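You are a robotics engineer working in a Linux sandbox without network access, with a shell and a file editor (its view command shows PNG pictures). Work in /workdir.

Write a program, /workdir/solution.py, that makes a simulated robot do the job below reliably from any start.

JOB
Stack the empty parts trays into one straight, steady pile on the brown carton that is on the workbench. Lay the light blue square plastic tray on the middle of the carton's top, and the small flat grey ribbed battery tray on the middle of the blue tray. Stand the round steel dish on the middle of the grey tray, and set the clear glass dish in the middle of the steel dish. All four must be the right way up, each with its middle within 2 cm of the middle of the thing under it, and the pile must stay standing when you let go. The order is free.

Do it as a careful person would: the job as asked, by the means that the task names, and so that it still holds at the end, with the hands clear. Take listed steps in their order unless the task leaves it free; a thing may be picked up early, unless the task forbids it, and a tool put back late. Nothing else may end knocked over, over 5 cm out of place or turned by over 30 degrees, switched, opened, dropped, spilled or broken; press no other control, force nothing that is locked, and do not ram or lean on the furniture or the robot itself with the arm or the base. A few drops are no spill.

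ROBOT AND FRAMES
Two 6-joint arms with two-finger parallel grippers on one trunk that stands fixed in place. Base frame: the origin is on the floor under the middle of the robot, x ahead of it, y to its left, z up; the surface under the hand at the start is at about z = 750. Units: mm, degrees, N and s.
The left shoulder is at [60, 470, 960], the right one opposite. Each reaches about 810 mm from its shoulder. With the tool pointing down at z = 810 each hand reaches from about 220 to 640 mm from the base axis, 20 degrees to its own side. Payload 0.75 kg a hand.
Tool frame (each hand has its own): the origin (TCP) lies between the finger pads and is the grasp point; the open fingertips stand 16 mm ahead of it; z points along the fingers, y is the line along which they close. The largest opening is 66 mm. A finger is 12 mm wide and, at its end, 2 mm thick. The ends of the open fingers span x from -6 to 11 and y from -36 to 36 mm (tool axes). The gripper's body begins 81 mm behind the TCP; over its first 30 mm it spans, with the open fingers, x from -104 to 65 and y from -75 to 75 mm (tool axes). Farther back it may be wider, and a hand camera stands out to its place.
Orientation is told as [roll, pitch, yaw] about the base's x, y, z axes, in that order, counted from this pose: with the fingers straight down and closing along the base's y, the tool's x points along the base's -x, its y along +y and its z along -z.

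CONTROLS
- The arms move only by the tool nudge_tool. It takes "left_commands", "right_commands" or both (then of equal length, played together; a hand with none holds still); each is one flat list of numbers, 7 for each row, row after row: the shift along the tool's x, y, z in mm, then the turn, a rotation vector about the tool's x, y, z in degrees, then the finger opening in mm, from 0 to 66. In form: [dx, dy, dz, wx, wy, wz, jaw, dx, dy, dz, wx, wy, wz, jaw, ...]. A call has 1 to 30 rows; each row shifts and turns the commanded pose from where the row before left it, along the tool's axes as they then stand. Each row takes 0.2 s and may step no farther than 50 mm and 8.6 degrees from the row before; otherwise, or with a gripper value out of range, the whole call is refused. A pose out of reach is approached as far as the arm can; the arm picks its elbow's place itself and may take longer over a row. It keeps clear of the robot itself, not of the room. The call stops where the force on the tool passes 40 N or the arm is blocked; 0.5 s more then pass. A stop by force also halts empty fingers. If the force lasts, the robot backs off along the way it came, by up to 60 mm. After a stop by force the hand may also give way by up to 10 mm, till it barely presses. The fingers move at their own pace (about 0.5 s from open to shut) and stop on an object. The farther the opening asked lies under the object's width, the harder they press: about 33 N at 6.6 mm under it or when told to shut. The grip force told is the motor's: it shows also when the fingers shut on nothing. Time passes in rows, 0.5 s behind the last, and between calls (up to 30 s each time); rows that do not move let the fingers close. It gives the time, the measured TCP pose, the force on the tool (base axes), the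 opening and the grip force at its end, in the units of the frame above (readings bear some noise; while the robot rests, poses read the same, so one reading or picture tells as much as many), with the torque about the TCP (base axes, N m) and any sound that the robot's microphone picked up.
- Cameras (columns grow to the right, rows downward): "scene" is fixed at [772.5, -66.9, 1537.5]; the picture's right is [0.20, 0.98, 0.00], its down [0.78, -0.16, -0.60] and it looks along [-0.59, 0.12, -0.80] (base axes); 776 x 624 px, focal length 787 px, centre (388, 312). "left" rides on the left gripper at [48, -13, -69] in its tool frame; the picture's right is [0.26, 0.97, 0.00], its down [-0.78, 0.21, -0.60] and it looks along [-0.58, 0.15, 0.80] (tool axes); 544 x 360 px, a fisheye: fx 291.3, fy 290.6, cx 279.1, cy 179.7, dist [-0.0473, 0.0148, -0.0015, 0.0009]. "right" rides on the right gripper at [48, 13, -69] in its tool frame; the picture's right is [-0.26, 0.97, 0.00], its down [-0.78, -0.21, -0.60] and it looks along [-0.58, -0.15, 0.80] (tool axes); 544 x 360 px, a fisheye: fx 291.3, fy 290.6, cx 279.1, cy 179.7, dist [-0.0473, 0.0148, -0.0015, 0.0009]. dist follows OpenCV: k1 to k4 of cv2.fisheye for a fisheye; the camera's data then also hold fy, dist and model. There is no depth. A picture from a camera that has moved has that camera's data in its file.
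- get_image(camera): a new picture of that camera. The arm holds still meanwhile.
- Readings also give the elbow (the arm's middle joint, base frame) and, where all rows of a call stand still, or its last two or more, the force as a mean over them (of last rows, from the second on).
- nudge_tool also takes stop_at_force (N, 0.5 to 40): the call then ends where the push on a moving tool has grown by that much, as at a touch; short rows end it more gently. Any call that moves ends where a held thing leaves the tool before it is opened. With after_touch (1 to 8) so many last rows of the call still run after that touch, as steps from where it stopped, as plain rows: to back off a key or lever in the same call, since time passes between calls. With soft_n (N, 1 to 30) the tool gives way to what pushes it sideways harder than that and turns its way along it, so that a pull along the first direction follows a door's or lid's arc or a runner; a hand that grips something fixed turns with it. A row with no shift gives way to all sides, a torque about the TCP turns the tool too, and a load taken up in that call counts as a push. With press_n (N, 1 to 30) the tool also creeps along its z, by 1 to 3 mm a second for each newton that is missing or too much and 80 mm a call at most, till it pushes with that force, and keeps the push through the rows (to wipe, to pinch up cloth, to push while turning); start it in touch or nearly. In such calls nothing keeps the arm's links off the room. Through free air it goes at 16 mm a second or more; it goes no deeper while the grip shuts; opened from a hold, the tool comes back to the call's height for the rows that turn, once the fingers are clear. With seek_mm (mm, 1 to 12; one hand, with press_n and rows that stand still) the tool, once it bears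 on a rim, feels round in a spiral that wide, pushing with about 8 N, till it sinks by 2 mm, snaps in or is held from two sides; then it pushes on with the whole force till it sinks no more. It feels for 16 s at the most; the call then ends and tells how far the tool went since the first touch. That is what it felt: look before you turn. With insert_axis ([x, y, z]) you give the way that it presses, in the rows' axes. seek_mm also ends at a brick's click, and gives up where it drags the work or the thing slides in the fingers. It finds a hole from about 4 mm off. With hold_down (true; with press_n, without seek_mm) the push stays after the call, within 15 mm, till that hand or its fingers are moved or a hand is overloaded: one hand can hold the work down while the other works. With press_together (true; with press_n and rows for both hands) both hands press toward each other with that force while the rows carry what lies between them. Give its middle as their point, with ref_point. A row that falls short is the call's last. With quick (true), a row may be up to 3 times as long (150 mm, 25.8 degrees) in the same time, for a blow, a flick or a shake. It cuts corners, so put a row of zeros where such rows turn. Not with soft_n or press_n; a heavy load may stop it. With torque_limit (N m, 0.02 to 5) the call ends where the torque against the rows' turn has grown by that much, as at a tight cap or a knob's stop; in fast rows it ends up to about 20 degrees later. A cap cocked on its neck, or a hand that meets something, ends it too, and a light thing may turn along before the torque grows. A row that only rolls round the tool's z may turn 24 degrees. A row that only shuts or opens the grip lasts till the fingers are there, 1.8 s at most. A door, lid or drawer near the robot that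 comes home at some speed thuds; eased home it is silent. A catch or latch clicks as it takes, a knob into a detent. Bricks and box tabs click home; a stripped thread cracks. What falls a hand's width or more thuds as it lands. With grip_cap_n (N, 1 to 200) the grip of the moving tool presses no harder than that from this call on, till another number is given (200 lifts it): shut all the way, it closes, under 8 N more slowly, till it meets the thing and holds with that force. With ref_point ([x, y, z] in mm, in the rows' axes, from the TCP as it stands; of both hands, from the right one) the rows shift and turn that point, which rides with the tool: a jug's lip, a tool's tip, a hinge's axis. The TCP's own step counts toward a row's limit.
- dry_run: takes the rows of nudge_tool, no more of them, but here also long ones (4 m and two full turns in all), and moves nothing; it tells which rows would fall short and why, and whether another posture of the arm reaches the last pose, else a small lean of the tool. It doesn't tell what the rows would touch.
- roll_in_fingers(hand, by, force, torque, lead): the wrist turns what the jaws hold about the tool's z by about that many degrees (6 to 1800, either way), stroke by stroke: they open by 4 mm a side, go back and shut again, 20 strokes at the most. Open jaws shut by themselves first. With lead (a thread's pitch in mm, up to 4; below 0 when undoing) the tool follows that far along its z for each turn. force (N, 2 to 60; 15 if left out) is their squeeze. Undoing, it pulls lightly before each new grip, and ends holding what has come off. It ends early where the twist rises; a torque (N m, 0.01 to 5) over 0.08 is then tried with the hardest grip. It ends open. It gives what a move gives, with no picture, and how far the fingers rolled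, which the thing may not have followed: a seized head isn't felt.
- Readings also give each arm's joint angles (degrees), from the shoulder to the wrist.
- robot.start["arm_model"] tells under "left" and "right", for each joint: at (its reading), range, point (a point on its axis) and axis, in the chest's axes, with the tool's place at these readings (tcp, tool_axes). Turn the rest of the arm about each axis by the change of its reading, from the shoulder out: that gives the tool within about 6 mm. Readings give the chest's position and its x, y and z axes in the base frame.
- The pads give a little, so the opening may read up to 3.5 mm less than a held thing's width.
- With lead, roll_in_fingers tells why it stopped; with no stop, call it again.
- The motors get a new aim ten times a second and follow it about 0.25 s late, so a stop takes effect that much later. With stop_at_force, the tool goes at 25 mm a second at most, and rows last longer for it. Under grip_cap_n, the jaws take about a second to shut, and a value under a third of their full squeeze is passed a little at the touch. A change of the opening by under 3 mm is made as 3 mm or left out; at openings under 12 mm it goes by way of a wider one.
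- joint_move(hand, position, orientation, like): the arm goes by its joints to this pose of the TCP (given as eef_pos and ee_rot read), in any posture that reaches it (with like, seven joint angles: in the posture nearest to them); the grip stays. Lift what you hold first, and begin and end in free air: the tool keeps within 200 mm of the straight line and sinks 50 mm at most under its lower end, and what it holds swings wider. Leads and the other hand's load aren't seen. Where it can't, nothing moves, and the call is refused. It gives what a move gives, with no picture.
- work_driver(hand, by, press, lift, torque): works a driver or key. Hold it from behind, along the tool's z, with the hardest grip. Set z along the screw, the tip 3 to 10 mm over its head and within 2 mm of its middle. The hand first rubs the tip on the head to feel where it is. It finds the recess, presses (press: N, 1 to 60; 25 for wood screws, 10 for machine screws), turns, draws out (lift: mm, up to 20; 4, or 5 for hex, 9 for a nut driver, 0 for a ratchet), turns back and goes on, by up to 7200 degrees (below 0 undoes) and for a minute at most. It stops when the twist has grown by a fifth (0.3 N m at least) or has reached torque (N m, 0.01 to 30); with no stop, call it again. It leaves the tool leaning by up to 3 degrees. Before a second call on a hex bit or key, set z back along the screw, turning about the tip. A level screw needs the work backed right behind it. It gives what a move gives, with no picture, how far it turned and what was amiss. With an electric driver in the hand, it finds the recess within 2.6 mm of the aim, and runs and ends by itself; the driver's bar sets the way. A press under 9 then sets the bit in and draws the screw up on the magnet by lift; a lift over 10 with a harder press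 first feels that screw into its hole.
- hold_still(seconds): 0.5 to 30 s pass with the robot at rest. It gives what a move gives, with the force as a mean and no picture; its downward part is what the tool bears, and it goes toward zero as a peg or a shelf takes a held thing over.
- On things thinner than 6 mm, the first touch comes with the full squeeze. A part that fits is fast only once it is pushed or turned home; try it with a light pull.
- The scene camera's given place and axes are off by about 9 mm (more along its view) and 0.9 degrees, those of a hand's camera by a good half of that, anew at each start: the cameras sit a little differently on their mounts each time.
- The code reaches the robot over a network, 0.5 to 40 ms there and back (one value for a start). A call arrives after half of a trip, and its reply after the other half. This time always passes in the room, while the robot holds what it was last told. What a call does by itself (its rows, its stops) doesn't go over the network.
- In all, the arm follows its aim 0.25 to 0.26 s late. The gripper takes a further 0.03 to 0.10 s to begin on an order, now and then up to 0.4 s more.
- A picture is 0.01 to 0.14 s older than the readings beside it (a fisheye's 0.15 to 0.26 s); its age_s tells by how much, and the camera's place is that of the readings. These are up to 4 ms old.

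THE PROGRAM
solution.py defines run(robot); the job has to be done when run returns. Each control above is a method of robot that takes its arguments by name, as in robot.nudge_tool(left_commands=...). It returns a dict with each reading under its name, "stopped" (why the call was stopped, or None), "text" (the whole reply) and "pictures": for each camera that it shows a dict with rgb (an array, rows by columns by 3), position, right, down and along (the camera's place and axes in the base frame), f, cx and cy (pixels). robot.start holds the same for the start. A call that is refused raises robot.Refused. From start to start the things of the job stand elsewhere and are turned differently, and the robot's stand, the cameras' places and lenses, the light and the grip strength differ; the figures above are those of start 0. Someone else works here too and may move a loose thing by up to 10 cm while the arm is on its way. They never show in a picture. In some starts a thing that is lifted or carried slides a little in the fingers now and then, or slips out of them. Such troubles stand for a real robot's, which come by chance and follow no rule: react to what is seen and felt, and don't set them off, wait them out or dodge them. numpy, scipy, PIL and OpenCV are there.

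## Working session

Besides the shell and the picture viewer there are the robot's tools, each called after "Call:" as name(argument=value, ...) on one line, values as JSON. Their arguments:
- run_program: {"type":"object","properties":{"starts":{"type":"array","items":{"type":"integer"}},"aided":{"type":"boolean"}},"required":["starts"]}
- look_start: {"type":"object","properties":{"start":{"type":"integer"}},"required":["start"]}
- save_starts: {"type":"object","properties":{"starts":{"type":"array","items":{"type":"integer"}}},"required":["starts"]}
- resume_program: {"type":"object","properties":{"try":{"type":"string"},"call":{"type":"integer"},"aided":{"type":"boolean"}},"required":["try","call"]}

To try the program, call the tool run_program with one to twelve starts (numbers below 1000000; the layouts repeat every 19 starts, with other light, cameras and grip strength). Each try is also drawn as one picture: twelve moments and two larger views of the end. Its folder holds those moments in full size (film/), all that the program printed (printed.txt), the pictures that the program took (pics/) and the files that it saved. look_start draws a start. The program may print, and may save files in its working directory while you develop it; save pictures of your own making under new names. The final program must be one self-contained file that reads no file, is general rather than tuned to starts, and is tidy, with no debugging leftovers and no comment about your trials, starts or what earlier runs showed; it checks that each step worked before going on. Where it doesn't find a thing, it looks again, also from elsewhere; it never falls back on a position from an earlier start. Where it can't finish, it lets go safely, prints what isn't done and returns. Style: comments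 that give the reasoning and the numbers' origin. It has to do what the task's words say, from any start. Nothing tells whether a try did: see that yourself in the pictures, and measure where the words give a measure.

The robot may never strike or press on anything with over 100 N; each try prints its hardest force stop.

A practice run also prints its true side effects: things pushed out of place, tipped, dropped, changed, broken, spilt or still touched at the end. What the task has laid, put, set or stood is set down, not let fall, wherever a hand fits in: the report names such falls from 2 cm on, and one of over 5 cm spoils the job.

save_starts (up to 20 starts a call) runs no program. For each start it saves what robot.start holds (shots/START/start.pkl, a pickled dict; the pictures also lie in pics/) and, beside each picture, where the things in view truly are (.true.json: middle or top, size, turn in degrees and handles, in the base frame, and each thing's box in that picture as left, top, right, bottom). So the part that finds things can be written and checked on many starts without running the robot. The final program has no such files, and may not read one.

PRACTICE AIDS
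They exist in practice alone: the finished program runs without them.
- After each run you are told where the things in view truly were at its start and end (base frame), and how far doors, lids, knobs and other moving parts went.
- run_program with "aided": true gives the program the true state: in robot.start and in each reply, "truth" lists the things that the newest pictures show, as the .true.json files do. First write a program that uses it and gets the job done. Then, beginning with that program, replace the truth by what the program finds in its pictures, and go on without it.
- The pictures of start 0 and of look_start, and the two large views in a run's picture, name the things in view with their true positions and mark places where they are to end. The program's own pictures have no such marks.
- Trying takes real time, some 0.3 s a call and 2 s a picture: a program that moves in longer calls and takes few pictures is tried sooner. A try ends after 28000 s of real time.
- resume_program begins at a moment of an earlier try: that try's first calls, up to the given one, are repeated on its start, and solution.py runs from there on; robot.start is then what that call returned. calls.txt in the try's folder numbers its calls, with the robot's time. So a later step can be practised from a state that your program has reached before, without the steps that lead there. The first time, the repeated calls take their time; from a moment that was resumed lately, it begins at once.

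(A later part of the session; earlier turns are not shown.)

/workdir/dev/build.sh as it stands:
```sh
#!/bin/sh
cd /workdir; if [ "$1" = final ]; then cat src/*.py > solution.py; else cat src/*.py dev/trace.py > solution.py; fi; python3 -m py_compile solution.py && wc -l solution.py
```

```bash
cd /workdir && ls && ls src dev old && wc -l src/* && cat src/60_job.py
```

```text
__pycache__
crops.py
dev
old
pics
runs
shots
solution.py
src
start0
dev:
base0.py
bench_scene.py
bench_sight.py
build.sh
cartcol.py
confuse.py
core.py
det0.pkl
det0.py
det1.py
dims.py
drag.py
drops.py
ed.py
exp1.py
exp2.py
exp3.py
expc.py
fingerfit.py
gather.py
gload.py
greyblue.py
greyrib.py
greywall.py
hyst.py
inject_a.py
inject_b.py
inject_c.py
inject_d.py
inject_e.py
inject_f.py
inject_g.py
inject_h.py
inject_i.py
inject_j.py
inject_k.py
inject_r.py
jl.py
kin0.py
lg.sh
lib.py
mont.py
mounts.pkl
park.py
plat.py
rank.py
ring.py
show.py
sum.py
surv.pkl
surv.py
surv2.py
sweep.py
t1.py
t10.py
t11.py
t12.py
t13.py
t2.py
t4.py
t5.py
t6.py
t7.py
t8.py
t9.py
trace.py
views.py
zoom.py

old:
10_vision.py
20_arm.py
solution_v10.py
solution_v6.py
solution_v7.py
solution_v8.py
solution_v9.py
src_v10
src_v2
src_v3
src_v4
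src_v5
src_v6
src_v7
src_v8
src_v8a
src_v9

src:
10_geometry.py
20_things.py
30_vision.py
40_arm.py
50_plan.py
60_job.py
   90 src/10_geometry.py
  180 src/20_things.py
  270 src/30_vision.py
  202 src/40_arm.py
  116 src/50_plan.py
  618 src/60_job.py
 1476 total
# ---------------------------------------------------------------------------------------------------------------------
# The job

TRIES = 12                  # for each layer: room for several mishaps, a search, and a detour over a free spot
ON_PILE = BENCH + 45        # higher than the reel, lower than the carton
PINCH = level(3.5, 0, 12)   # where the pads bear, in the tool frame; a held thing slides and turns about this


class Hold:
    """A thing in the fingers. taken (as it was gripped or last slid) and pose (as last seen) are in the tool frame."""

    def __init__(self, thing, origin, grasp, taken):
        self.thing, self.origin, self.grasp = thing, origin, grasp
        self.arm, self.grip = grasp.arm, grasp.grip
        self.taken = self.pose = taken
        self.score = 0.7
        self.view = None

    def is_empty(self):
        """Whether the jaws have run on, because the thing has slipped out."""
        return self.arm.opening < self.grip.width[0]


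class Job:
    def __init__(self, robot):
        self.robot = robot
        self.arms = [Arm(robot, side) for side in ('left', 'right')]
        self.either = dict.fromkeys(self.arms, 0)
        self.where = {}             # thing -> pose where it was last seen or left
        self.pile = [CARTON]        # the layers that are in place
        self.handled = set()        # these are no longer where they stood at the start
        self.astray = {}            # thing -> where it slipped out or was left on the pile; it may lie askew near there
        self.lost = set()           # these have to be searched for
        self.failed = []            # grasps of the present layer that have not worked out
        self.in_vain = []           # places to which the hand has gone for the present layer without getting it
        self.searches = dict.fromkeys(ORDER, 0)     # of the whole bench, that came to nothing
        self.scene_shift = None     # how far the scene camera is off from the hands' cameras
        self.held = None
        self.tries = dict.fromkeys(ORDER, 0)

    def layers(self):
        """The pile, and whatever lies on it or leans against it that has yet to be put right."""
        def on_pile(thing):
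            pose = self.where[thing]
            return pose.p[2] > ON_PILE or (pose.tilt > 3 and self.touches_carton(thing, pose))

        loose = [thing for thing in ORDER[len(self.pile):] if not (self.held and thing is self.held.thing)]
        return self.pile + [thing for thing in loose if thing in self.where and on_pile(thing)]

    def touches_carton(self, thing, pose):
        return CARTON.gap(self.where[CARTON], thing.body(pose)).min() < 5

    # Moving about.

    def skyline(self):
        """The highest top on the bench; at least that of the blue tray on its reel, seen or not."""
        tops = [thing.body(pose)[:, 2].max() for thing, pose in self.where.items()
                if not (self.held and thing is self.held.thing)]
        return max([BENCH + REEL.height + BLUE.height] + tops)

    def travel(self, arm, pose, jaw=None):
        """Up, across and down, 30 mm over everything: the arm may sag by 10 mm and what it holds may droop."""
        hang = arm.tool.p[2] - self.held.thing.body(arm.tool @ self.held.pose)[:, 2].min() if self.held else 20
        swings_over_platform = min(arm.tool.p[0], pose.p[0]) < PLATFORM_FRONT + 100
        top = max(self.skyline(), PLATFORM_TOP - 15 if swings_over_platform else BENCH)
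        height = max(top + hang + 30, min(arm.tool.p[2], pose.p[2]))
        speed = 110 if self.held else 200
        if arm.tool.beside(pose) > 25 or np.abs(pose.minus(arm.tool)[3:]).max() > 15:
            if arm.tool.p[2] < height - 5:
                arm.move(arm.tool.raised(height - arm.tool.p[2]), speed=80, within=8)
            if not self.held and abs(arm.q[5]) > 30 and not easy_way(arm, arm.tool, pose):
                arm.unwind()        # or the shortest turn may run into that joint's stop
            if pose.p[2] < height - 5:
                arm.move(pose.raised(height - pose.p[2]), jaw, speed)
                speed = 80
        arm.move(pose, jaw, speed)

    def park(self, arm):
        """To its own side, out of the way of the other arm and of the scene camera.

        A camera that stands beside the bench looks right across that place, so on its side the arm swings outward.
        """
        pose = Pose(DOWN, [310, 400 * arm.sign, 960])
        x, y, _ = self.robot.start['pictures']['scene']['position']
        if arm.shoulder[0] < x < 700 and y * arm.sign > 450:
            pose = Pose(turn([0, 0, 50 * arm.sign]) @ DOWN, [190, 640 * arm.sign, 980])
        if arm.tool.beside(pose) > 30 and not (self.held and self.held.arm is arm):
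            self.travel(arm, pose, 66)

    def look_at(self, arm, point, distance, swing=0):
        self.park(next(other for other in self.arms if other is not arm))
        self.travel(arm, look_pose(arm, np.array(point, float), distance, swing), 66)
        return arm.look()

    def arm_near(self, y):
        return self.arms[int(y < 0)]

    # Finding things.

    def scene(self):
        picture = self.robot.get_image(camera='scene')['pictures']['scene']
        view = View(picture, camera_of(picture).moved((0, 0, 0) if self.scene_shift is None else self.scene_shift))
        view.wood = view.bench_tint()
        return view

    def sightings(self, view, thing):
        """(fit, height of its support) for everything in the picture that may be this thing, best first."""
        places = [Place(BENCH), Place(BENCH + REEL.height)] if thing is BLUE else [Place(BENCH)]
        if thing in self.astray:
            # It may be on the pile, on a neighbour (25 to 50 mm high) or leaning on one, but not above where it was
            # lost. It can have hit the carton from as far off as their two radii and the arm's run after a stop.
            lost_at = self.astray[thing]
            places += [Place(self.where[layer].p[2] + layer.seat, near(self.where[layer], layer.radius),
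                             WOOD if layer is CARTON else PILE, True)
                       for layer in self.pile if lost_at.beside(self.where[CARTON]) < CARTON.radius + thing.radius + 40]
            places += [Place(BENCH + height, near(lost_at, 110), UNKNOWN, True) for height in (14, 32)]
            places = [place for place in places if place.z < lost_at.p[2] + 15]
        # The pile hides part of the carton, but its blue tray is easy to spot and tells where the carton is.
        load = {layer: self.where[CARTON].inv() @ self.where[layer] for layer in self.layers()[1:] if thing is CARTON}
        bodies = [layer.body(pose) for layer, pose in load.items()]
        found, last = [], self.where.get(thing)
        for place in places:
            z = place.z
            guesses = list(likely_poses(view, thing, z, place.region))
            if last and abs(last.p[2] - z) < (12 if place.askew else 4):
                # Near its last place, also allow for the camera being 15 mm higher or lower than it is thought.
                guesses.append(last)
                guesses += [at for off in (-15, 0, 15) for at in likely_poses(view, thing, z + off, near(last, 60), 2)]
            if BLUE in load:
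                guesses += [pose @ load[BLUE].inv() for pose in likely_poses(view, BLUE, z + CARTON.height)]
            found += [(candidate, z) for candidate in search(view, thing, place, guesses, bodies)]
        # What the hand has twice gone to in vain may be something else that only looks like the thing.
        found = [pair for pair in found if thing in self.pile
                 or sum(pair[0].pose.beside(place) < 40 for place in self.in_vain) < 2]
        return sorted(found, key=lambda pair: 0.004 * abs(pair[0].pose.p[2] - pair[1]) - quality(pair[0]))

    def note(self, thing, pose):
        """Keeps the pose; of the yaws that look alike it takes the one nearest to the yaw so far."""
        before = self.where.get(thing, pose)
        turned = before.yaw - pose.yaw
        pose = pose @ level(0, 0, 0, wrap(turned) - (0 if thing.round else wrap(turned, 180)))
        if thing is CARTON:
            self.shift_pile(pose @ before.inv())
        if thing is BLUE and thing not in self.handled and pose.p[2] > BENCH + 30:
            self.where[REEL] = level(*pose.p[:2], BENCH)
        self.where[thing] = pose

    def shift_pile(self, shift, lowest=0):
        for layer in self.where.keys() & self.layers()[lowest:]:
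            self.where[layer] = shift @ self.where[layer]

    def survey(self, view, thing):
        """Notes roughly where the thing is; False unless the picture leaves little doubt."""
        for found, z in self.sightings(view, thing)[:1]:
            self.note(thing, level(*found.pose.p[:2], z, found.pose.yaw))
            return found.score > 0.58
        return False

    def search_views(self):
        """The scene camera with both arms out of its way, then the hands' cameras over the bench, middle first."""
        for arm in self.arms:
            self.park(arm)
        yield self.scene()
        for ys in ((0, 150, 300), (-150, -300), (450,), (-450,)):
            for x, y in itertools.product((320, 480, 230), ys):
                yield self.look_at(self.arm_near(y), (x, y, BENCH), 320)

    def find(self, thing):
        """Searches till a likely place is borne out from close by. From afar, a weak score is worth a look."""
        checked = []
        for i, view in enumerate(self.search_views()):
            for found, z in self.sightings(view, thing):
                if found.score > (0.5 if i else 0.35) and all(found.pose.beside(other) > 40 for other in checked):
                    checked.append(found.pose)
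                    self.note(thing, level(*found.pose.p[:2], z, found.pose.yaw))
                    if self.inspect(self.arm_near(found.pose.p[1]), thing):
                        return True
        self.lost.add(thing)
        self.searches[thing] += 1
        self.in_vain = []           # since it is nowhere else, those places deserve another try
        return False

    def settle(self, arm, view, thing, found, z, yaw=None):
        """Notes the thing's pose from a close view. What is known to stand level also corrects the arm's readings."""
        if thing in self.astray:
            self.note(thing, found.pose if found.pose.tilt > 3 else level(*found.pose.p, found.pose.yaw))
        elif thing is GLASS:    # its rim is too faint to learn from
            self.note(thing, level(*found.pose.p[:2], z))
        else:
            self.note(thing, arm.learn_level(view, found, z, yaw))

    def convinces(self, thing, found, z, second_look):
        """Whether a fit in a close view, on a support of height z, is surely the thing.

        The carton, and a tray that lies flat on the pile, are partly hidden or have little contrast. For all else the
        bar is higher, since a loop of cord, a circuit board or the other dish's rim can score 0.6. It comes down only
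        when the whole bench has shown nothing better.
        """
        if thing is CARTON or (not thing.round and z > ON_PILE and found.pose.tilt < 10):
            return found.score > (0.48 if second_look else 0.6)
        return found.score > max(0.55, 0.65 - 0.05 * self.searches[thing])

    def inspect(self, arm, thing, swing=0):
        """Measures the thing with the hand's camera from close by; returns that view, or None if it is not there.

        If it does not show, the hand looks once more from farther off and from another side. If it shows far from
        the middle of the picture, or the camera turns out to be tilted, it is looked at afresh.
        """
        missed = False
        self.lost.add(thing)
        for looks in range(1, 6):
            before = self.where[thing]
            top = before.p + [0, 0, thing.height]
            view = self.look_at(arm, top, 150 + 1.25 * thing.radius + 80 * missed, swing + 25 * missed)
            sure = [(found, z) for found, z in self.sightings(view, thing) if self.convinces(thing, found, z, missed)]
            if not sure and missed:
                return None
            missed = not sure
            if missed:
                continue
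            found, z = sure[0]
            # Of a thing that has stayed in place, the yaw is known too, and shows how the hand is truly turned.
            turned = wrap(before.yaw - found.pose.yaw, 180)
            untouched = not thing.round and abs(turned) < 10 and found.pose.beside(before) < 45
            self.settle(arm, view, thing, found, z, found.pose.yaw + turned if untouched else None)
            step = (self.where[thing].p - before.p) * [1, 1, 0]
            if self.scene_shift is None and thing is CARTON and np.linalg.norm(step) < 50:
                self.scene_shift = step
                for other in set(self.where) - {thing} - self.handled:
                    self.where[other] = self.where[other].moved(step)
            if np.linalg.norm(step) < 45 and (found.pose.tilt < 3 or looks > 1):
                self.lost.remove(thing)
                return view
        return None

    def inspect_pile(self, arm):
        """Measures every layer that shows. Unless the top one sits well from one of two sides, it is to be redone."""
        layers = self.layers()
        for swing in (0, -25):
            view = self.inspect(arm, CARTON, swing) or self.find(CARTON) and self.inspect(arm, CARTON, swing)
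            if not view:
                raise Trouble('the pile cannot be checked, as the carton is not seen')
            for i, layer in enumerate(self.pile[1:], 1):
                rest = view.without(*(upper.body(self.where[upper]) for upper in layers[i + 1:]))
                pose, tilt = self.where[layer], 4 if layer is GLASS else 0.9
                found = track(rest, layer, believe(pose, (4, 4, 2, tilt, tilt, 3)), PILE, around(pose, 6))
< truncated lines 361-448 >
...hand')
            self.settle(arm, view, thing, found, pose.p[2])
            if gap == 5 and arm.tool.beside(above(gap)) < 3:
                break
        if np.abs(arm.tool.minus(above(5))).max() > 9:      # mm or degrees; the open fingers have about that much room
            raise Trouble(f'the hand does not get over the {thing}')
        # The aim lies 1.5 mm deep, because friction lets the arm stop short by about that much.
        goal = above(-grip.depth - 1.5)
        arm.move(goal, speed=30, touching=True)
        if arm.tool.p[2] > goal.p[2] + 4 + grip.depth / 3:
            raise Trouble(f'the fingers did not get down beside the wall of the {thing}')
        arm.set_jaw(grip.shut)
        self.handled.add(thing)
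        # The jaws centre the thing between them, but how deep they have it is as it came out.
        taken = grasp.tool.inv()
        taken.p[2] = (arm.tool.inv() @ self.where[thing]).p[2]
        self.held = Hold(thing, self.where[thing], grasp, taken)
        if not grip.width[0] < arm.opening < grip.width[1]:
            self.let_go(self.held.origin.p[2])
            raise Trouble(f'the fingers shut to {arm.opening:.1f} mm, which is not the {thing}')
        arm.move(arm.tool.raised(22), speed=40, within=8)
        self.confirm_hold()
        self.in_vain = []

    def check_hold(self, ground=UNKNOWN):
        """Measures how the thing sits in the fingers now, and keeps the view; False if it is not seen there.

        It is taken to sit as it was gripped unless the picture clearly fits better if it has slid, which it can do
        along the pads (x and z) and about the line of closing (y). A poor fit may come from its moving just then,
        so the hand waits and looks again, and is content with less each time.
        """
        held = self.held
        for least in (held.score - 0.15, 0.55, 0.45):
            if held.is_empty():
                break
            view, tool = held.arm.look(), held.arm.tool
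            pinch, taken = tool @ PINCH, tool @ held.taken
            firm = track(view, held.thing, believe(taken, (2.5, 0.7, 1.5, 2, 1.5, 1), pinch), ground, [])
            slides = [pinch @ level(0, 0, 0).moved((x, 0, z, 0, angle, 0)) @ PINCH.inv() @ held.taken
                      for x, z, angle in itertools.product((-6, 0, 6), (0, 5), (-12, 0, 12))]
            slid = track(view, held.thing, believe(taken, (5, 1, 4, 4, 6, 2), pinch), ground,
                         slides if firm.score < held.score - 0.08 else [firm.pose])
            found = slid if slid.score > firm.score + 0.06 else firm
            if found.score > least:
                held.pose, held.score = tool.inv() @ found.pose, max(found.score, 0.7)
                held.taken = held.pose if found is slid else held.taken
                held.view = view
                return True
            held.arm.set_jaw(held.grip.shut)
        return False

    def confirm_hold(self):
        if not self.check_hold():
            raise Trouble(f'the {self.held.thing} is not seen in the fingers')

    def over(self, goal, height):
        """The tool's pose that has the held thing level at that height over its goal."""
        return goal.raised(height) @ self.held.pose.inv()

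    def choose_goal(self, goals):
        """The goal that is most comfortable with the present grasp, and whether it is in reach (else the first)."""
        arm, grasp = self.held.arm, self.held.grasp._replace(tool=self.held.pose.inv())
        costs = [grasp_cost(self.held.thing, goal, grasp, self.where) + extra
                 if easy_way(arm, arm.tool, self.over(goal, 0)) else np.inf for goal, extra in goals]
        return goals[np.argmin(costs)][0], min(costs) < np.inf

    # Setting down.

    def marks(self):
        """The layers by which the pile is sighted, each with the last view less whatever covers that layer."""
        held = self.held
        for mark in {BLUE: [CARTON], GLASS: [BLUE, STEEL]}.get(held.thing, [BLUE, CARTON]):
            covers = [layer.body(self.where[layer]) for layer in self.pile[self.pile.index(mark) + 1:]]
            if mark is not STEEL:   # that is seen through the glass
                covers.append(held.thing.body(held.arm.tool @ held.pose))
            yield mark, held.view.without(*covers)

    def sight_pile(self, weight):
        """Corrects the pile's place by a new picture; returns the new weight, or None if the picture disagrees.

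        The pictures on the way down add up, since one alone may show the pile's edges in only one direction.
        Between them the readings drift by about a millimetre.
        """
        self.confirm_hold()
        fixed = False
        for mark, view in self.marks():
            if mark is CARTON and fixed:
                break
            before = self.where[mark]
            belief = Belief(before, loosened(weight, (1.2, 1.2, 1, 0.3, 0.3, 0.5)))
            found = track(view, mark, belief, PILE, around(before, 7))
            if found.seen > 0.08 and found.score > mark.sure:
                self.shift_pile(level(*found.pose.p[:2], before.p[2], found.pose.yaw) @ before.inv())
                weight, fixed = found.weight, spread(found.weight) < 2
            elif found.seen > 0.08 and not fixed:
                return None
        return weight

    def vantage(self, goal, poor):
        """A tool pose 50 mm over the goal, but so far aside that the held thing leaves the pile's edges in view.

        It keeps away from the poor poses, from which the pile did not show: there the hand's shadow may lie on it.
        """
        arm, thing = self.held.arm, self.held.thing
        mark = CARTON if thing is BLUE else BLUE
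        blind = self.held.view.without(thing.body(self.held.view.camera @ arm.mount.inv() @ self.held.pose))

        def shown(pile):
            """The share of the edges in view that runs in the direction in which there are fewest."""
            along = mark.top[blind.free(blind.project(pile(mark.top[:, :3]))), 3:5]
            return np.linalg.eigvalsh(along.T @ along)[0] / len(mark.top)

        def worth(offset):
            """Half a side in each direction is enough, even if the pile is 10 mm off; then near and easy is best."""
            tool = self.over(goal.moved(offset), 50)
            blind.camera = tool @ arm.mount
            least = min(shown(pile) for pile in around(self.where[mark], 10))
            return (min(least, 0.12) - np.linalg.norm(offset) / 2000 - min(strain(arm, tool), 20) / 200
                    - 0.05 * sum(tool.beside(other) < 45 for other in poor))

        offsets = [(r * np.cos(a), r * np.sin(a), 0) for r in (0, 25, 50, 75) for a in np.radians(range(0, 360, 30))
                   if goal.p[0] + r * np.cos(a) - thing.radius > PLATFORM_FRONT + 15]
        return self.over(goal.moved(max(offsets, key=worth, default=(0, 0, 0))), 50)

    def line_up(self, seat, weight, confirmed):
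        """Brings the held thing to 6 mm over the rim below it; False if a picture on the way shows the pile elsewhere.

        seat is in the carton's frame. Once the pile has twice been sighted in the same place (confirmed), a poor
        picture from close over it is put down to the hand's shadow.
        """
        arm, thing = self.held.arm, self.held.thing
        rim = thing.under.height - thing.under.seat
        for gap in (25, 6, 6, 6, 6):
            close = gap == 6
            arm.move(self.over(self.where[CARTON] @ seat, rim + gap), speed=40 if close else 60,
                     within=1.5 if close else 4)
            sighted = self.sight_pile(weight)
            if sighted is None and not confirmed:
                return False
            weight = weight if sighted is None else sighted
            # What has to go in between walls has 6 mm of room at the least; a third of that is used.
            error = (arm.tool @ self.held.pose).minus(self.where[CARTON] @ seat)
            if close and np.hypot(*error[:2]) < (2 if rim else 3) and np.abs(error[3:]).max() < 3:
                break
        return True

    def lower(self, goal):
        """Lowers the held thing till it stands; returns how far above the goal it has come to rest.

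        The force reading is too coarse to feel that, but the arm stays behind its aim. The arm is soft (0.7 N a
        millimetre), so even the deepest aim presses with only some newtons.
        """
        arm = self.held.arm
        for depth in (3, 6, 9):
            aim = self.over(goal, -depth)
            arm.move(aim, speed=30, touching=True)
            if arm.tool.p[2] > aim.p[2] + 2.5:
                break
        self.check_hold(PILE if goal.p[2] > ON_PILE else UNKNOWN)
        return (arm.tool @ self.held.pose).p[2] - goal.p[2]

    def let_go(self, z):
        """Opens just enough, and draws the fingers out along the wall."""
        arm, thing, grasp = self.held.arm, self.held.thing, self.held.grasp
        pose = arm.tool @ self.held.pose
        if z > ON_PILE:
            self.astray[thing] = pose
        arm.relax()
        arm.set_jaw(arm.opening + grasp.grip.release)
        self.where[thing], self.held = level(*pose.p[:2], z, pose.yaw), None
        arm.move(arm.tool.moved((arm.tool @ grasp.tool.inv()).R @ grasp.way_out * (grasp.grip.depth + 20)), speed=40)

    def stack(self, goal):
        """Sets the held thing on the pile, which may have been moved since it was last seen."""
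        arm, thing = self.held.arm, self.held.thing
        seat, last_seen, poor = self.where[CARTON].inv() @ goal, None, []
        for _ in range(5):
            before = self.where[CARTON]
            self.travel(arm, self.vantage(before @ seat, poor))
            weight = self.sight_pile(believe(before, (7, 7, 2, 1, 1, 2)).weight)
            if weight is None or spread(weight) > 4 or self.where[CARTON].beside(before) > 22:
                # It is not there: go back the way that the thing came, so that the scene camera can see the pile.
                poor.append(arm.tool)
                self.note(CARTON, before)
                self.travel(arm, self.over(self.held.origin, self.skyline() + 50 - self.held.origin.p[2]))
                if not self.survey(self.scene(), CARTON):
                    self.note(CARTON, before)
                    raise Trouble('the pile is not seen')
                goal, in_reach = self.choose_goal(self.seat_goals(thing))
                if not in_reach:
                    raise Trouble(f'the pile is out of reach as the {thing} is held')
                seat = self.where[CARTON].inv() @ goal
                continue
            confirmed, last_seen = last_seen and self.where[CARTON].beside(last_seen) < 4, self.where[CARTON]
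            if self.line_up(seat, weight, confirmed):
                # Heights are seen to about 3 mm. A grey tray caught on the blue one's wall is only 5.5 mm too high.
                goal = self.where[CARTON] @ seat
                if -6 < self.lower(goal) < (4 if thing is GREY else 6.5):
                    self.let_go(goal.p[2])
                    self.pile.append(thing)
                    return
        raise Trouble(f'the {thing} does not go down onto its seat')

    def set_aside(self, goal):
        """Sets the held thing down at goal, or on the bench if the support that was there has gone."""
        self.travel(self.held.arm, self.over(goal, 20))
        self.check_hold()
        if self.lower(goal) < -6:
            goal = level(*goal.p[:2], BENCH, goal.yaw)
            self.lower(goal)
        self.let_go(goal.p[2])

    def free_hand(self):
        """What a hand still holds goes back where it came from, or to a free spot if that is no place for it."""
        if not self.held:
            return
        thing, origin = self.held.thing, self.held.origin
        if self.held.is_empty():
            self.astray[thing], self.held = self.held.arm.tool @ self.held.pose, None
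            self.lost.add(thing)
            self.in_vain = []       # the jaws did have it, so it was no look-alike
            return
        goals = [(origin, 100)]     # so costly that any free spot in reach comes first
        if thing in self.astray or self.touches_carton(thing, origin):
            goals += [(level(*spot, yaw), 0) for spot in itertools.islice(self.free_spots(thing, origin.p[:2]), 6)
                      for yaw in range(0, 360, 30)]
        self.set_aside(self.choose_goal(goals)[0])

    # The whole.

    def add(self, thing):
        """One try at the next layer, from whatever state the last one has left."""
        self.tries[thing] += 1
        self.free_hand()
        for missing in [other for other in ORDER if other in self.lost]:
            if not self.find(missing) and missing in (CARTON, thing):
                raise Trouble(f'the {missing} is nowhere to be seen')
        # The arm that carries has to see both the pile and the thing itself, since each arm has its own errors. If
        # the close look speaks clearly for the other arm, that takes over, once.
        plan = self.plan(thing, self.either)
        arm = plan.grasp.arm if plan.grasp else self.arm_near(self.where[thing].p[1])
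        for loyalty in (1.5, np.inf):
            self.inspect_pile(arm)
            if not self.inspect(arm, thing):
                self.in_vain.append(self.where[thing])
                raise Trouble(f'the {thing} is not where it was last seen')
            plan = self.plan(thing, {other: 0 if other is arm else loyalty for other in self.arms})
            if not plan.grasp:
                raise Trouble(f'neither arm can take the {thing} to the pile')
            if plan.grasp.arm is arm:
                break
            arm = plan.grasp.arm
        self.failed.append(plan.grasp)      # till it has worked
        self.pick(thing, plan.grasp)
        if plan.goal.p[2] < ON_PILE:
            self.set_aside(plan.goal)
        else:
            self.stack(plan.goal)
            self.inspect_pile(arm)
        self.failed = []

    def attempt(self, step, *arguments):
        try:
            step(*arguments)
        except (Trouble, self.robot.Refused) as trouble:
            print(f'Trouble: {trouble}.')

    def run(self):
        for arm in self.arms:
            self.attempt(self.park, arm)
        view = self.scene()
        self.lost = {thing for thing in ORDER if not self.survey(view, thing)}
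        while len(self.pile) < len(ORDER) and self.tries[ORDER[len(self.pile)]] < TRIES:
            self.attempt(self.add, ORDER[len(self.pile)])
        for _ in range(3):          # nothing is held by now, unless the last try has failed
            self.attempt(self.free_hand)
        for arm in self.arms:
            self.attempt(self.park, arm)
        for thing in ORDER[1:]:
            if thing not in self.pile or self.where[thing].beside(self.where[thing.under]) > 20:
                print(f'Not done: the {thing} is not on the middle of the {thing.under}.')


def run(robot):
    Job(robot).run()
```

```bash
cd /workdir && sh dev/build.sh final && diff solution.py old/solution_v10.py && echo same; sed -n 228,325p src/60_job.py
```

```text
1476 solution.py
same
                self.scene_shift = step
                for other in set(self.where) - {thing} - self.handled:
                    self.where[other] = self.where[other].moved(step)
            if np.linalg.norm(step) < 45 and (found.pose.tilt < 3 or looks > 1):
                self.lost.remove(thing)
                return view
        return None

    def inspect_pile(self, arm):
        """Measures every layer that shows. Unless the top one sits well from one of two sides, it is to be redone."""
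        layers = self.layers()
        for swing in (0, -25):
            view = self.inspect(arm, CARTON, swing) or self.find(CARTON) and self.inspect(arm, CARTON, swing)
            if not view:
                raise Trouble('the pile cannot be checked, as the carton is not seen')
            for i, layer in enumerate(self.pile[1:], 1):
                rest = view.without(*(upper.body(self.where[upper]) for upper in layers[i + 1:]))
                pose, tilt = self.where[layer], 4 if layer is GLASS else 0.9
                found = track(rest, layer, believe(pose, (4, 4, 2, tilt, tilt, 3)), PILE, around(pose, 6))
                # Of a covered grey tray only the corners show, which is too little to go by.
                top, plain = layer is layers[-1], found.score > 0.6 and found.seen > 0.35 and layer is not GREY
                if self.sits_well(layer, found) if top else plain:
                    self.shift_pile(level(*found.pose.p[:2], pose.p[2], found.pose.yaw) @ pose.inv(), i)
                    if top:
                        return
            if layers != self.pile or self.pile == [CARTON]:
                return
        top = self.pile.pop()
        raise Trouble(f'the {top} does not sit well on the {top.under}')

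    def sits_well(self, thing, found):
        """Within half of the 20 mm allowed, at its height, and level; the glass may lean a little in the steel's flare.

        Since each new grip is a risk too, 16 mm will do from the third try on.
        """
        under = self.where[thing.under]
        slack = 1 if self.tries[thing] < 3 else 1.6
        off, high = found.pose.beside(under), found.pose.p[2] - under.p[2] - thing.under.seat
        return (found.score > 0.45 and off < 10 * slack and abs(high) < 5 * slack
                and found.pose.tilt < (8 if thing is GLASS else 4.5) * slack)

    # Planning.

    def seat_goals(self, thing):
        """The thing's seats with their costs. The blue tray's yaw fixes that of the grey one, so it also bears the
        cost of bringing that; and it had best lie square with the carton, as every sixth seat does."""
        goals = seats(thing, self.where[thing.under])
        if thing is not BLUE or GREY not in self.where:
            return [(goal, 0) for goal in goals]
        onward = [best_plan(self.either, GREY, self.where[GREY], [(seat, 0) for seat in seats(GREY, goal)], self.where)
                  for goal in goals[:12]]   # the other twelve look the same
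        return [(goal, min(onward[i % 12].cost, 9) + 1.5 * (i % 6 > 0)) for i, goal in enumerate(goals)]

    def free_spots(self, thing, near):
        """Places on the bench with room for the thing and a finger, nearest first."""
        view = self.scene()
        spots = [np.array([x, y, BENCH]) for x in range(250, 560, 20) for y in range(-400, 401, 20)]
        taken = []
        for spot in sorted(spots, key=lambda spot: np.linalg.norm(spot[:2] - near)):
            if (all(np.linalg.norm(spot - other) > 50 for other in taken)
                    and all(other.gap(at.raised(BENCH - at.p[2]), [spot])[0] > thing.radius + 25
                            for other, at in self.where.items() if other is not thing)
                    and is_bare(view, spot, thing.radius + 15)):
                taken.append(spot)
                yield spot

    def plan(self, thing, arms):
        """Straight to the pile, unless that takes both a stretched arm and a steep lean (together a cost of 6.5).

        Then it may be better to go by way of a free spot in front of the robot, where either arm can take over.
        """
        start, goals = self.where[thing], self.seat_goals(thing)
        direct = best_plan(arms, thing, start, goals, self.where, self.failed)
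        if direct.cost - min(extra for _, extra in goals) < 6.5:
            return direct
        stops = []
        for spot in itertools.islice(self.free_spots(thing, (330, 0)), 4):
            for yaw in range(0, 180, 180 if thing.round else 30):
                onward = best_plan(self.either, thing, level(*spot, yaw), goals, self.where).cost
                if onward < direct.cost - 2:
                    stops += [(level(*spot, yaw + more), onward) for more in range(0, 360, 30 if thing.round else 180)]
        detour = best_plan(arms, thing, start, stops, self.where, self.failed)
        return detour if detour.cost < direct.cost + 2 else direct

    # Taking and holding.

    def pick(self, thing, grasp):
        """Steers the fingertips by sight to 5 mm over the wall, goes down astride it, pinches it and lifts."""
        arm, grip = grasp.arm, grasp.grip
        ground = PILE if self.where[thing].p[2] > ON_PILE else UNKNOWN if thing in self.astray else WOOD
        # If a try at this very place has failed before, the thing has not been moved; it only shows poorly here.
        least = Thing.sure if any(self.where[thing].beside(place) < 10 for place in self.in_vain) else thing.sure
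        self.in_vain.append(self.where[thing])     # till it has worked

        def above(gap):
            pose = self.where[thing]
            return (pose @ grasp.tool).moved(pose.R @ grasp.way_out * (grip.depth + gap))
```

```bash
cd /workdir && cat src/20_things.py
```

```text
# ---------------------------------------------------------------------------------------------------------------------
# The things. Each has its frame in the middle of its underside; the sizes are measured on the things.

# An edge is a table of points: x, y, z, the edge's direction, and how it looks. Edges run anticlockwise, so that
# "inside" is on their left. The looks: any contrast; bluer inside than the wood or cardboard outside; less blue
# inside; darker inside; a thin dark line; a thin light line.
ANY, BLUER, GREYER, DARKER, DARK_LINE, LIGHT_LINE = range(6)
# The ground against which a thing is seen. Cardboard counts as wood; behind a held thing there may be anything.
WOOD, PILE, UNKNOWN = range(3)


def segment(a, b, look=ANY, step=3):
    a, b = np.array(a, float), np.array(b, float)
    length = np.linalg.norm(b - a)
    n = max(2, round(length / step))
    points = a + (b - a) * ((np.arange(n) + 1) / (n + 1))[:, None]
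    return np.column_stack([points, np.tile((b - a) / length, (n, 1)), np.full(n, look)])


def circle(radius, z, look=ANY, n=90):
    a = np.arange(n) * 2 * np.pi / n
    c, s, one = np.cos(a), np.sin(a), np.ones(n)
    return np.column_stack([radius * c, radius * s, z * one, -s, c, 0 * one, look * one])


def corners(hx, hy):
    return [(hx, -hy), (hx, hy), (-hx, hy), (-hx, -hy)]


def rectangle(hx, hy, z, look=ANY, step=3):
    c = corners(hx, hy)
    return np.vstack([segment((*c[i - 1], z), (*c[i], z), look, step) for i in range(4)])


def box_edges(eye, half, heights, look):
    """A box's outline as seen from eye, and the top edges inside it; heights are those of its x and its y sides."""
    c = corners(*half)
    facing = [eye[0] > half[0], eye[1] > half[1], eye[0] < -half[0], eye[1] < -half[1]]
    z = [0 if facing[i] else heights[i % 2] for i in range(4)]
    outline = [segment((*c[i], z[i]), (*c[(i + 1) % 4], z[i]), look) for i in range(4)]
    outline += [segment((*c[i], z[i - 1]), (*c[i], z[i]), look) for i in range(4) if abs(z[i] - z[i - 1]) > 10]
    creases = [segment((*c[i], heights[i % 2]), (*c[(i + 1) % 4], heights[i % 2])) for i in range(4) if facing[i]]
    return outline, creases


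Grip = namedtuple('Grip', [
    'walls',    # where it can be pinched: the direction of each wall, and its distance from the middle
    'backs',    # how far along the wall, toward the camera, the fingers may be set from its middle; best first
    'slope',    # the wall's slope from upright; the hand is rolled by as much, so that the thing hangs level
    'tip',      # height of the fingertips over the thing's underside
    'depth',    # how far they then are below the top of the wall
    'opening',  # of the jaws on the way down: about 10 mm of room on each side of the wall
    'shut',     # the opening asked for: far enough under the width for the full squeeze
    'width',    # the range in which the opening reads when the wall is held; empty jaws read 0
    'release',  # how far the jaws open to let go; little on the trays, which a finger on their floor drags along
])


class Thing:
    """A part of the pile.

    half, height: half its length and width (or its radius), and its height.
    seat: how far over its underside the next layer comes to rest.
    top: its upper edges, by which it is first spotted.
    edges(eye, ground): the edges that show from eye against that ground.
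    blueness: the range of log(blue / red) on it, less that of the wood, wide enough for light and shade.
    blur: how well its edges are defined, in mm.
    sure: the least score that counts as seeing it where it is expected; clean edges allow a higher bar.
    grips: the ways to hold it, best first.
    """
    round = False
    under = None
    blur = 0.5
    sure = 0.48

    def __str__(self):
        return self.name

    @property
    def radius(self):
        return self.half[0] if self.round else np.hypot(*self.half)

    def body(self, pose):
        """Points whose convex hull is the thing."""
        if self.round:
            outline = circle(self.half[0], 0, n=24)[:, :2]
        else:
            outline = [*corners(*self.half), *rectangle(*self.half, 0, step=15)[:, :2]]
        return pose([(x, y, z) for x, y in outline for z in (0, self.height)])

    def gap(self, pose, points):
        """How far each point lies outside the thing, sideways or above."""
        q = pose.inv()(points)
        side = np.hypot(q[:, 0], q[:, 1]) - self.half[0] if self.round else (np.abs(q[:, :2]) - self.half).max(1)
        return np.maximum(side, q[:, 2] - self.height)


class Carton(Thing):
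    name, half, height, seat = 'carton', (55, 75), 50, 50
    top = rectangle(55, 75, 50, step=1.5)
    blueness = (-0.7, 0.02)

    def edges(self, eye, ground):
        outline, creases = box_edges(eye, self.half, (50, 50), ANY)
        return np.vstack(outline + creases)


class BlueTray(Thing):
    """Its wall is 4 mm thick and stands only 5.5 mm over its floor, so the inner finger goes right down to that."""
    name, half, height, seat = 'blue tray', (52, 45), 14, 8.5
    top = np.vstack([rectangle(52, 45, 14, step=1.5), rectangle(48, 41, 14, step=1.5)])
    blueness = (0.2, 1.2)
    sure = 0.62
    grips = [Grip(walls=[(0, 43), (90, 50), (180, 43), (270, 50)], backs=[0], slope=0, tip=10.5, depth=5,
                  opening=22, shut=0, width=(1.2, 6), release=10)]

    def edges(self, eye, ground):
        outline, _ = box_edges(eye, (51.8, 44.8), (13.8, 13.8), BLUER)
        return np.vstack(outline + [rectangle(48, 41, 13.8, DARKER, 5)])


class GreyTray(Thing):
    """A 3 mm plate with five ribs. It is held across the inner three, which keeps the fingers within its outline
    and so clear of the blue tray's wall. Where that leaves the hand no room, or is too far, two ribs will do."""
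    name, half, height, seat = 'grey tray', (32, 42), 8, 8
    ribs = -41, -20.5, 0, 20.5, 41
    top = np.vstack([segment((-32, y, 8), (32, y, 8), step=1.5) for y in ribs]
                    + [segment((x, -42, 8), (x, 42, 8), step=1) for x in (-32, 32)])
    blueness = (0.12, 0.9)
    sure = 0.58
    grips = [Grip(walls=list(itertools.product((0, 180), middles)), backs=[15, -15], slope=0, tip=5, depth=5,
                  opening=width + 17, shut=width - 13, width=(width - 5, width + 2), release=6)
             for width, middles in ((43, [0]), (22.5, [-10.25, 10.25]), (22.5, [-30.75, 30.75]))]

    def edges(self, eye, ground):
        outline, _ = box_edges(eye, self.half, (3, 8), {WOOD: BLUER, PILE: GREYER, UNKNOWN: ANY}[ground])
        if ground == PILE:
            # The blue tray's walls and shadows run alongside, so only colour and the ribs' lit tops are to go by.
            ribs = [segment((-32, y, 8), (32, y, 8), LIGHT_LINE, 6) for y in self.ribs]
            return np.vstack(outline + ribs)
        # A rib is 2 mm thick, and it is its near edge that shows.
        ribs = [y + np.sign(eye[1] - y) for y in self.ribs[1:-1]]
        return np.vstack(outline + [segment((-32, y, 8), (32, y, 8), step=6) for y in ribs])


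class SteelDish(Thing):
    """Its wall flares, and the glass dish comes to rest on that wall, not on the bottom."""
    name, half, height, seat, round = 'steel dish', (45, 45), 25, 14.5, True
    top = circle(44.5, 25, n=180)
    blueness = (0.07, 1.2)
    grips = [Grip(walls=[(angle, 42.5) for angle in range(0, 360, 15)], backs=[0], slope=18.5, tip=10, depth=15,
                  opening=26, shut=0, width=(0.25, 5), release=20)]

    def edges(self, eye, ground):
        return circle(45, 25, BLUER if ground == WOOD else ANY)


class GlassDish(Thing):
    """Only its rim shows, as a dark line. It is held high, so that the outer finger stays over the steel rim."""
    name, half, height, seat, round = 'glass dish', (42, 42), 32, None, True
    top = circle(41, 32, n=180)
    blueness = (-0.3, 0.28)
    blur = 1
    grips = [Grip(walls=[(angle, 40.5) for angle in range(0, 360, 15)], backs=[0], slope=2, tip=19, depth=13,
                  opening=26, shut=0, width=(1, 5.2), release=19)]

    def edges(self, eye, ground):
        return circle(40.5, 32, DARK_LINE)


class Reel(Thing):
    """The blue tray may lie on it; afterwards it is in the hands' way."""
    name, half, height, round = 'wire reel', (36, 36), 40, True


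ORDER = CARTON, BLUE, GREY, STEEL, GLASS = Carton(), BlueTray(), GreyTray(), SteelDish(), GlassDish()
BLUE.under, GREY.under, STEEL.under, GLASS.under = ORDER[:-1]
REEL = Reel()
```

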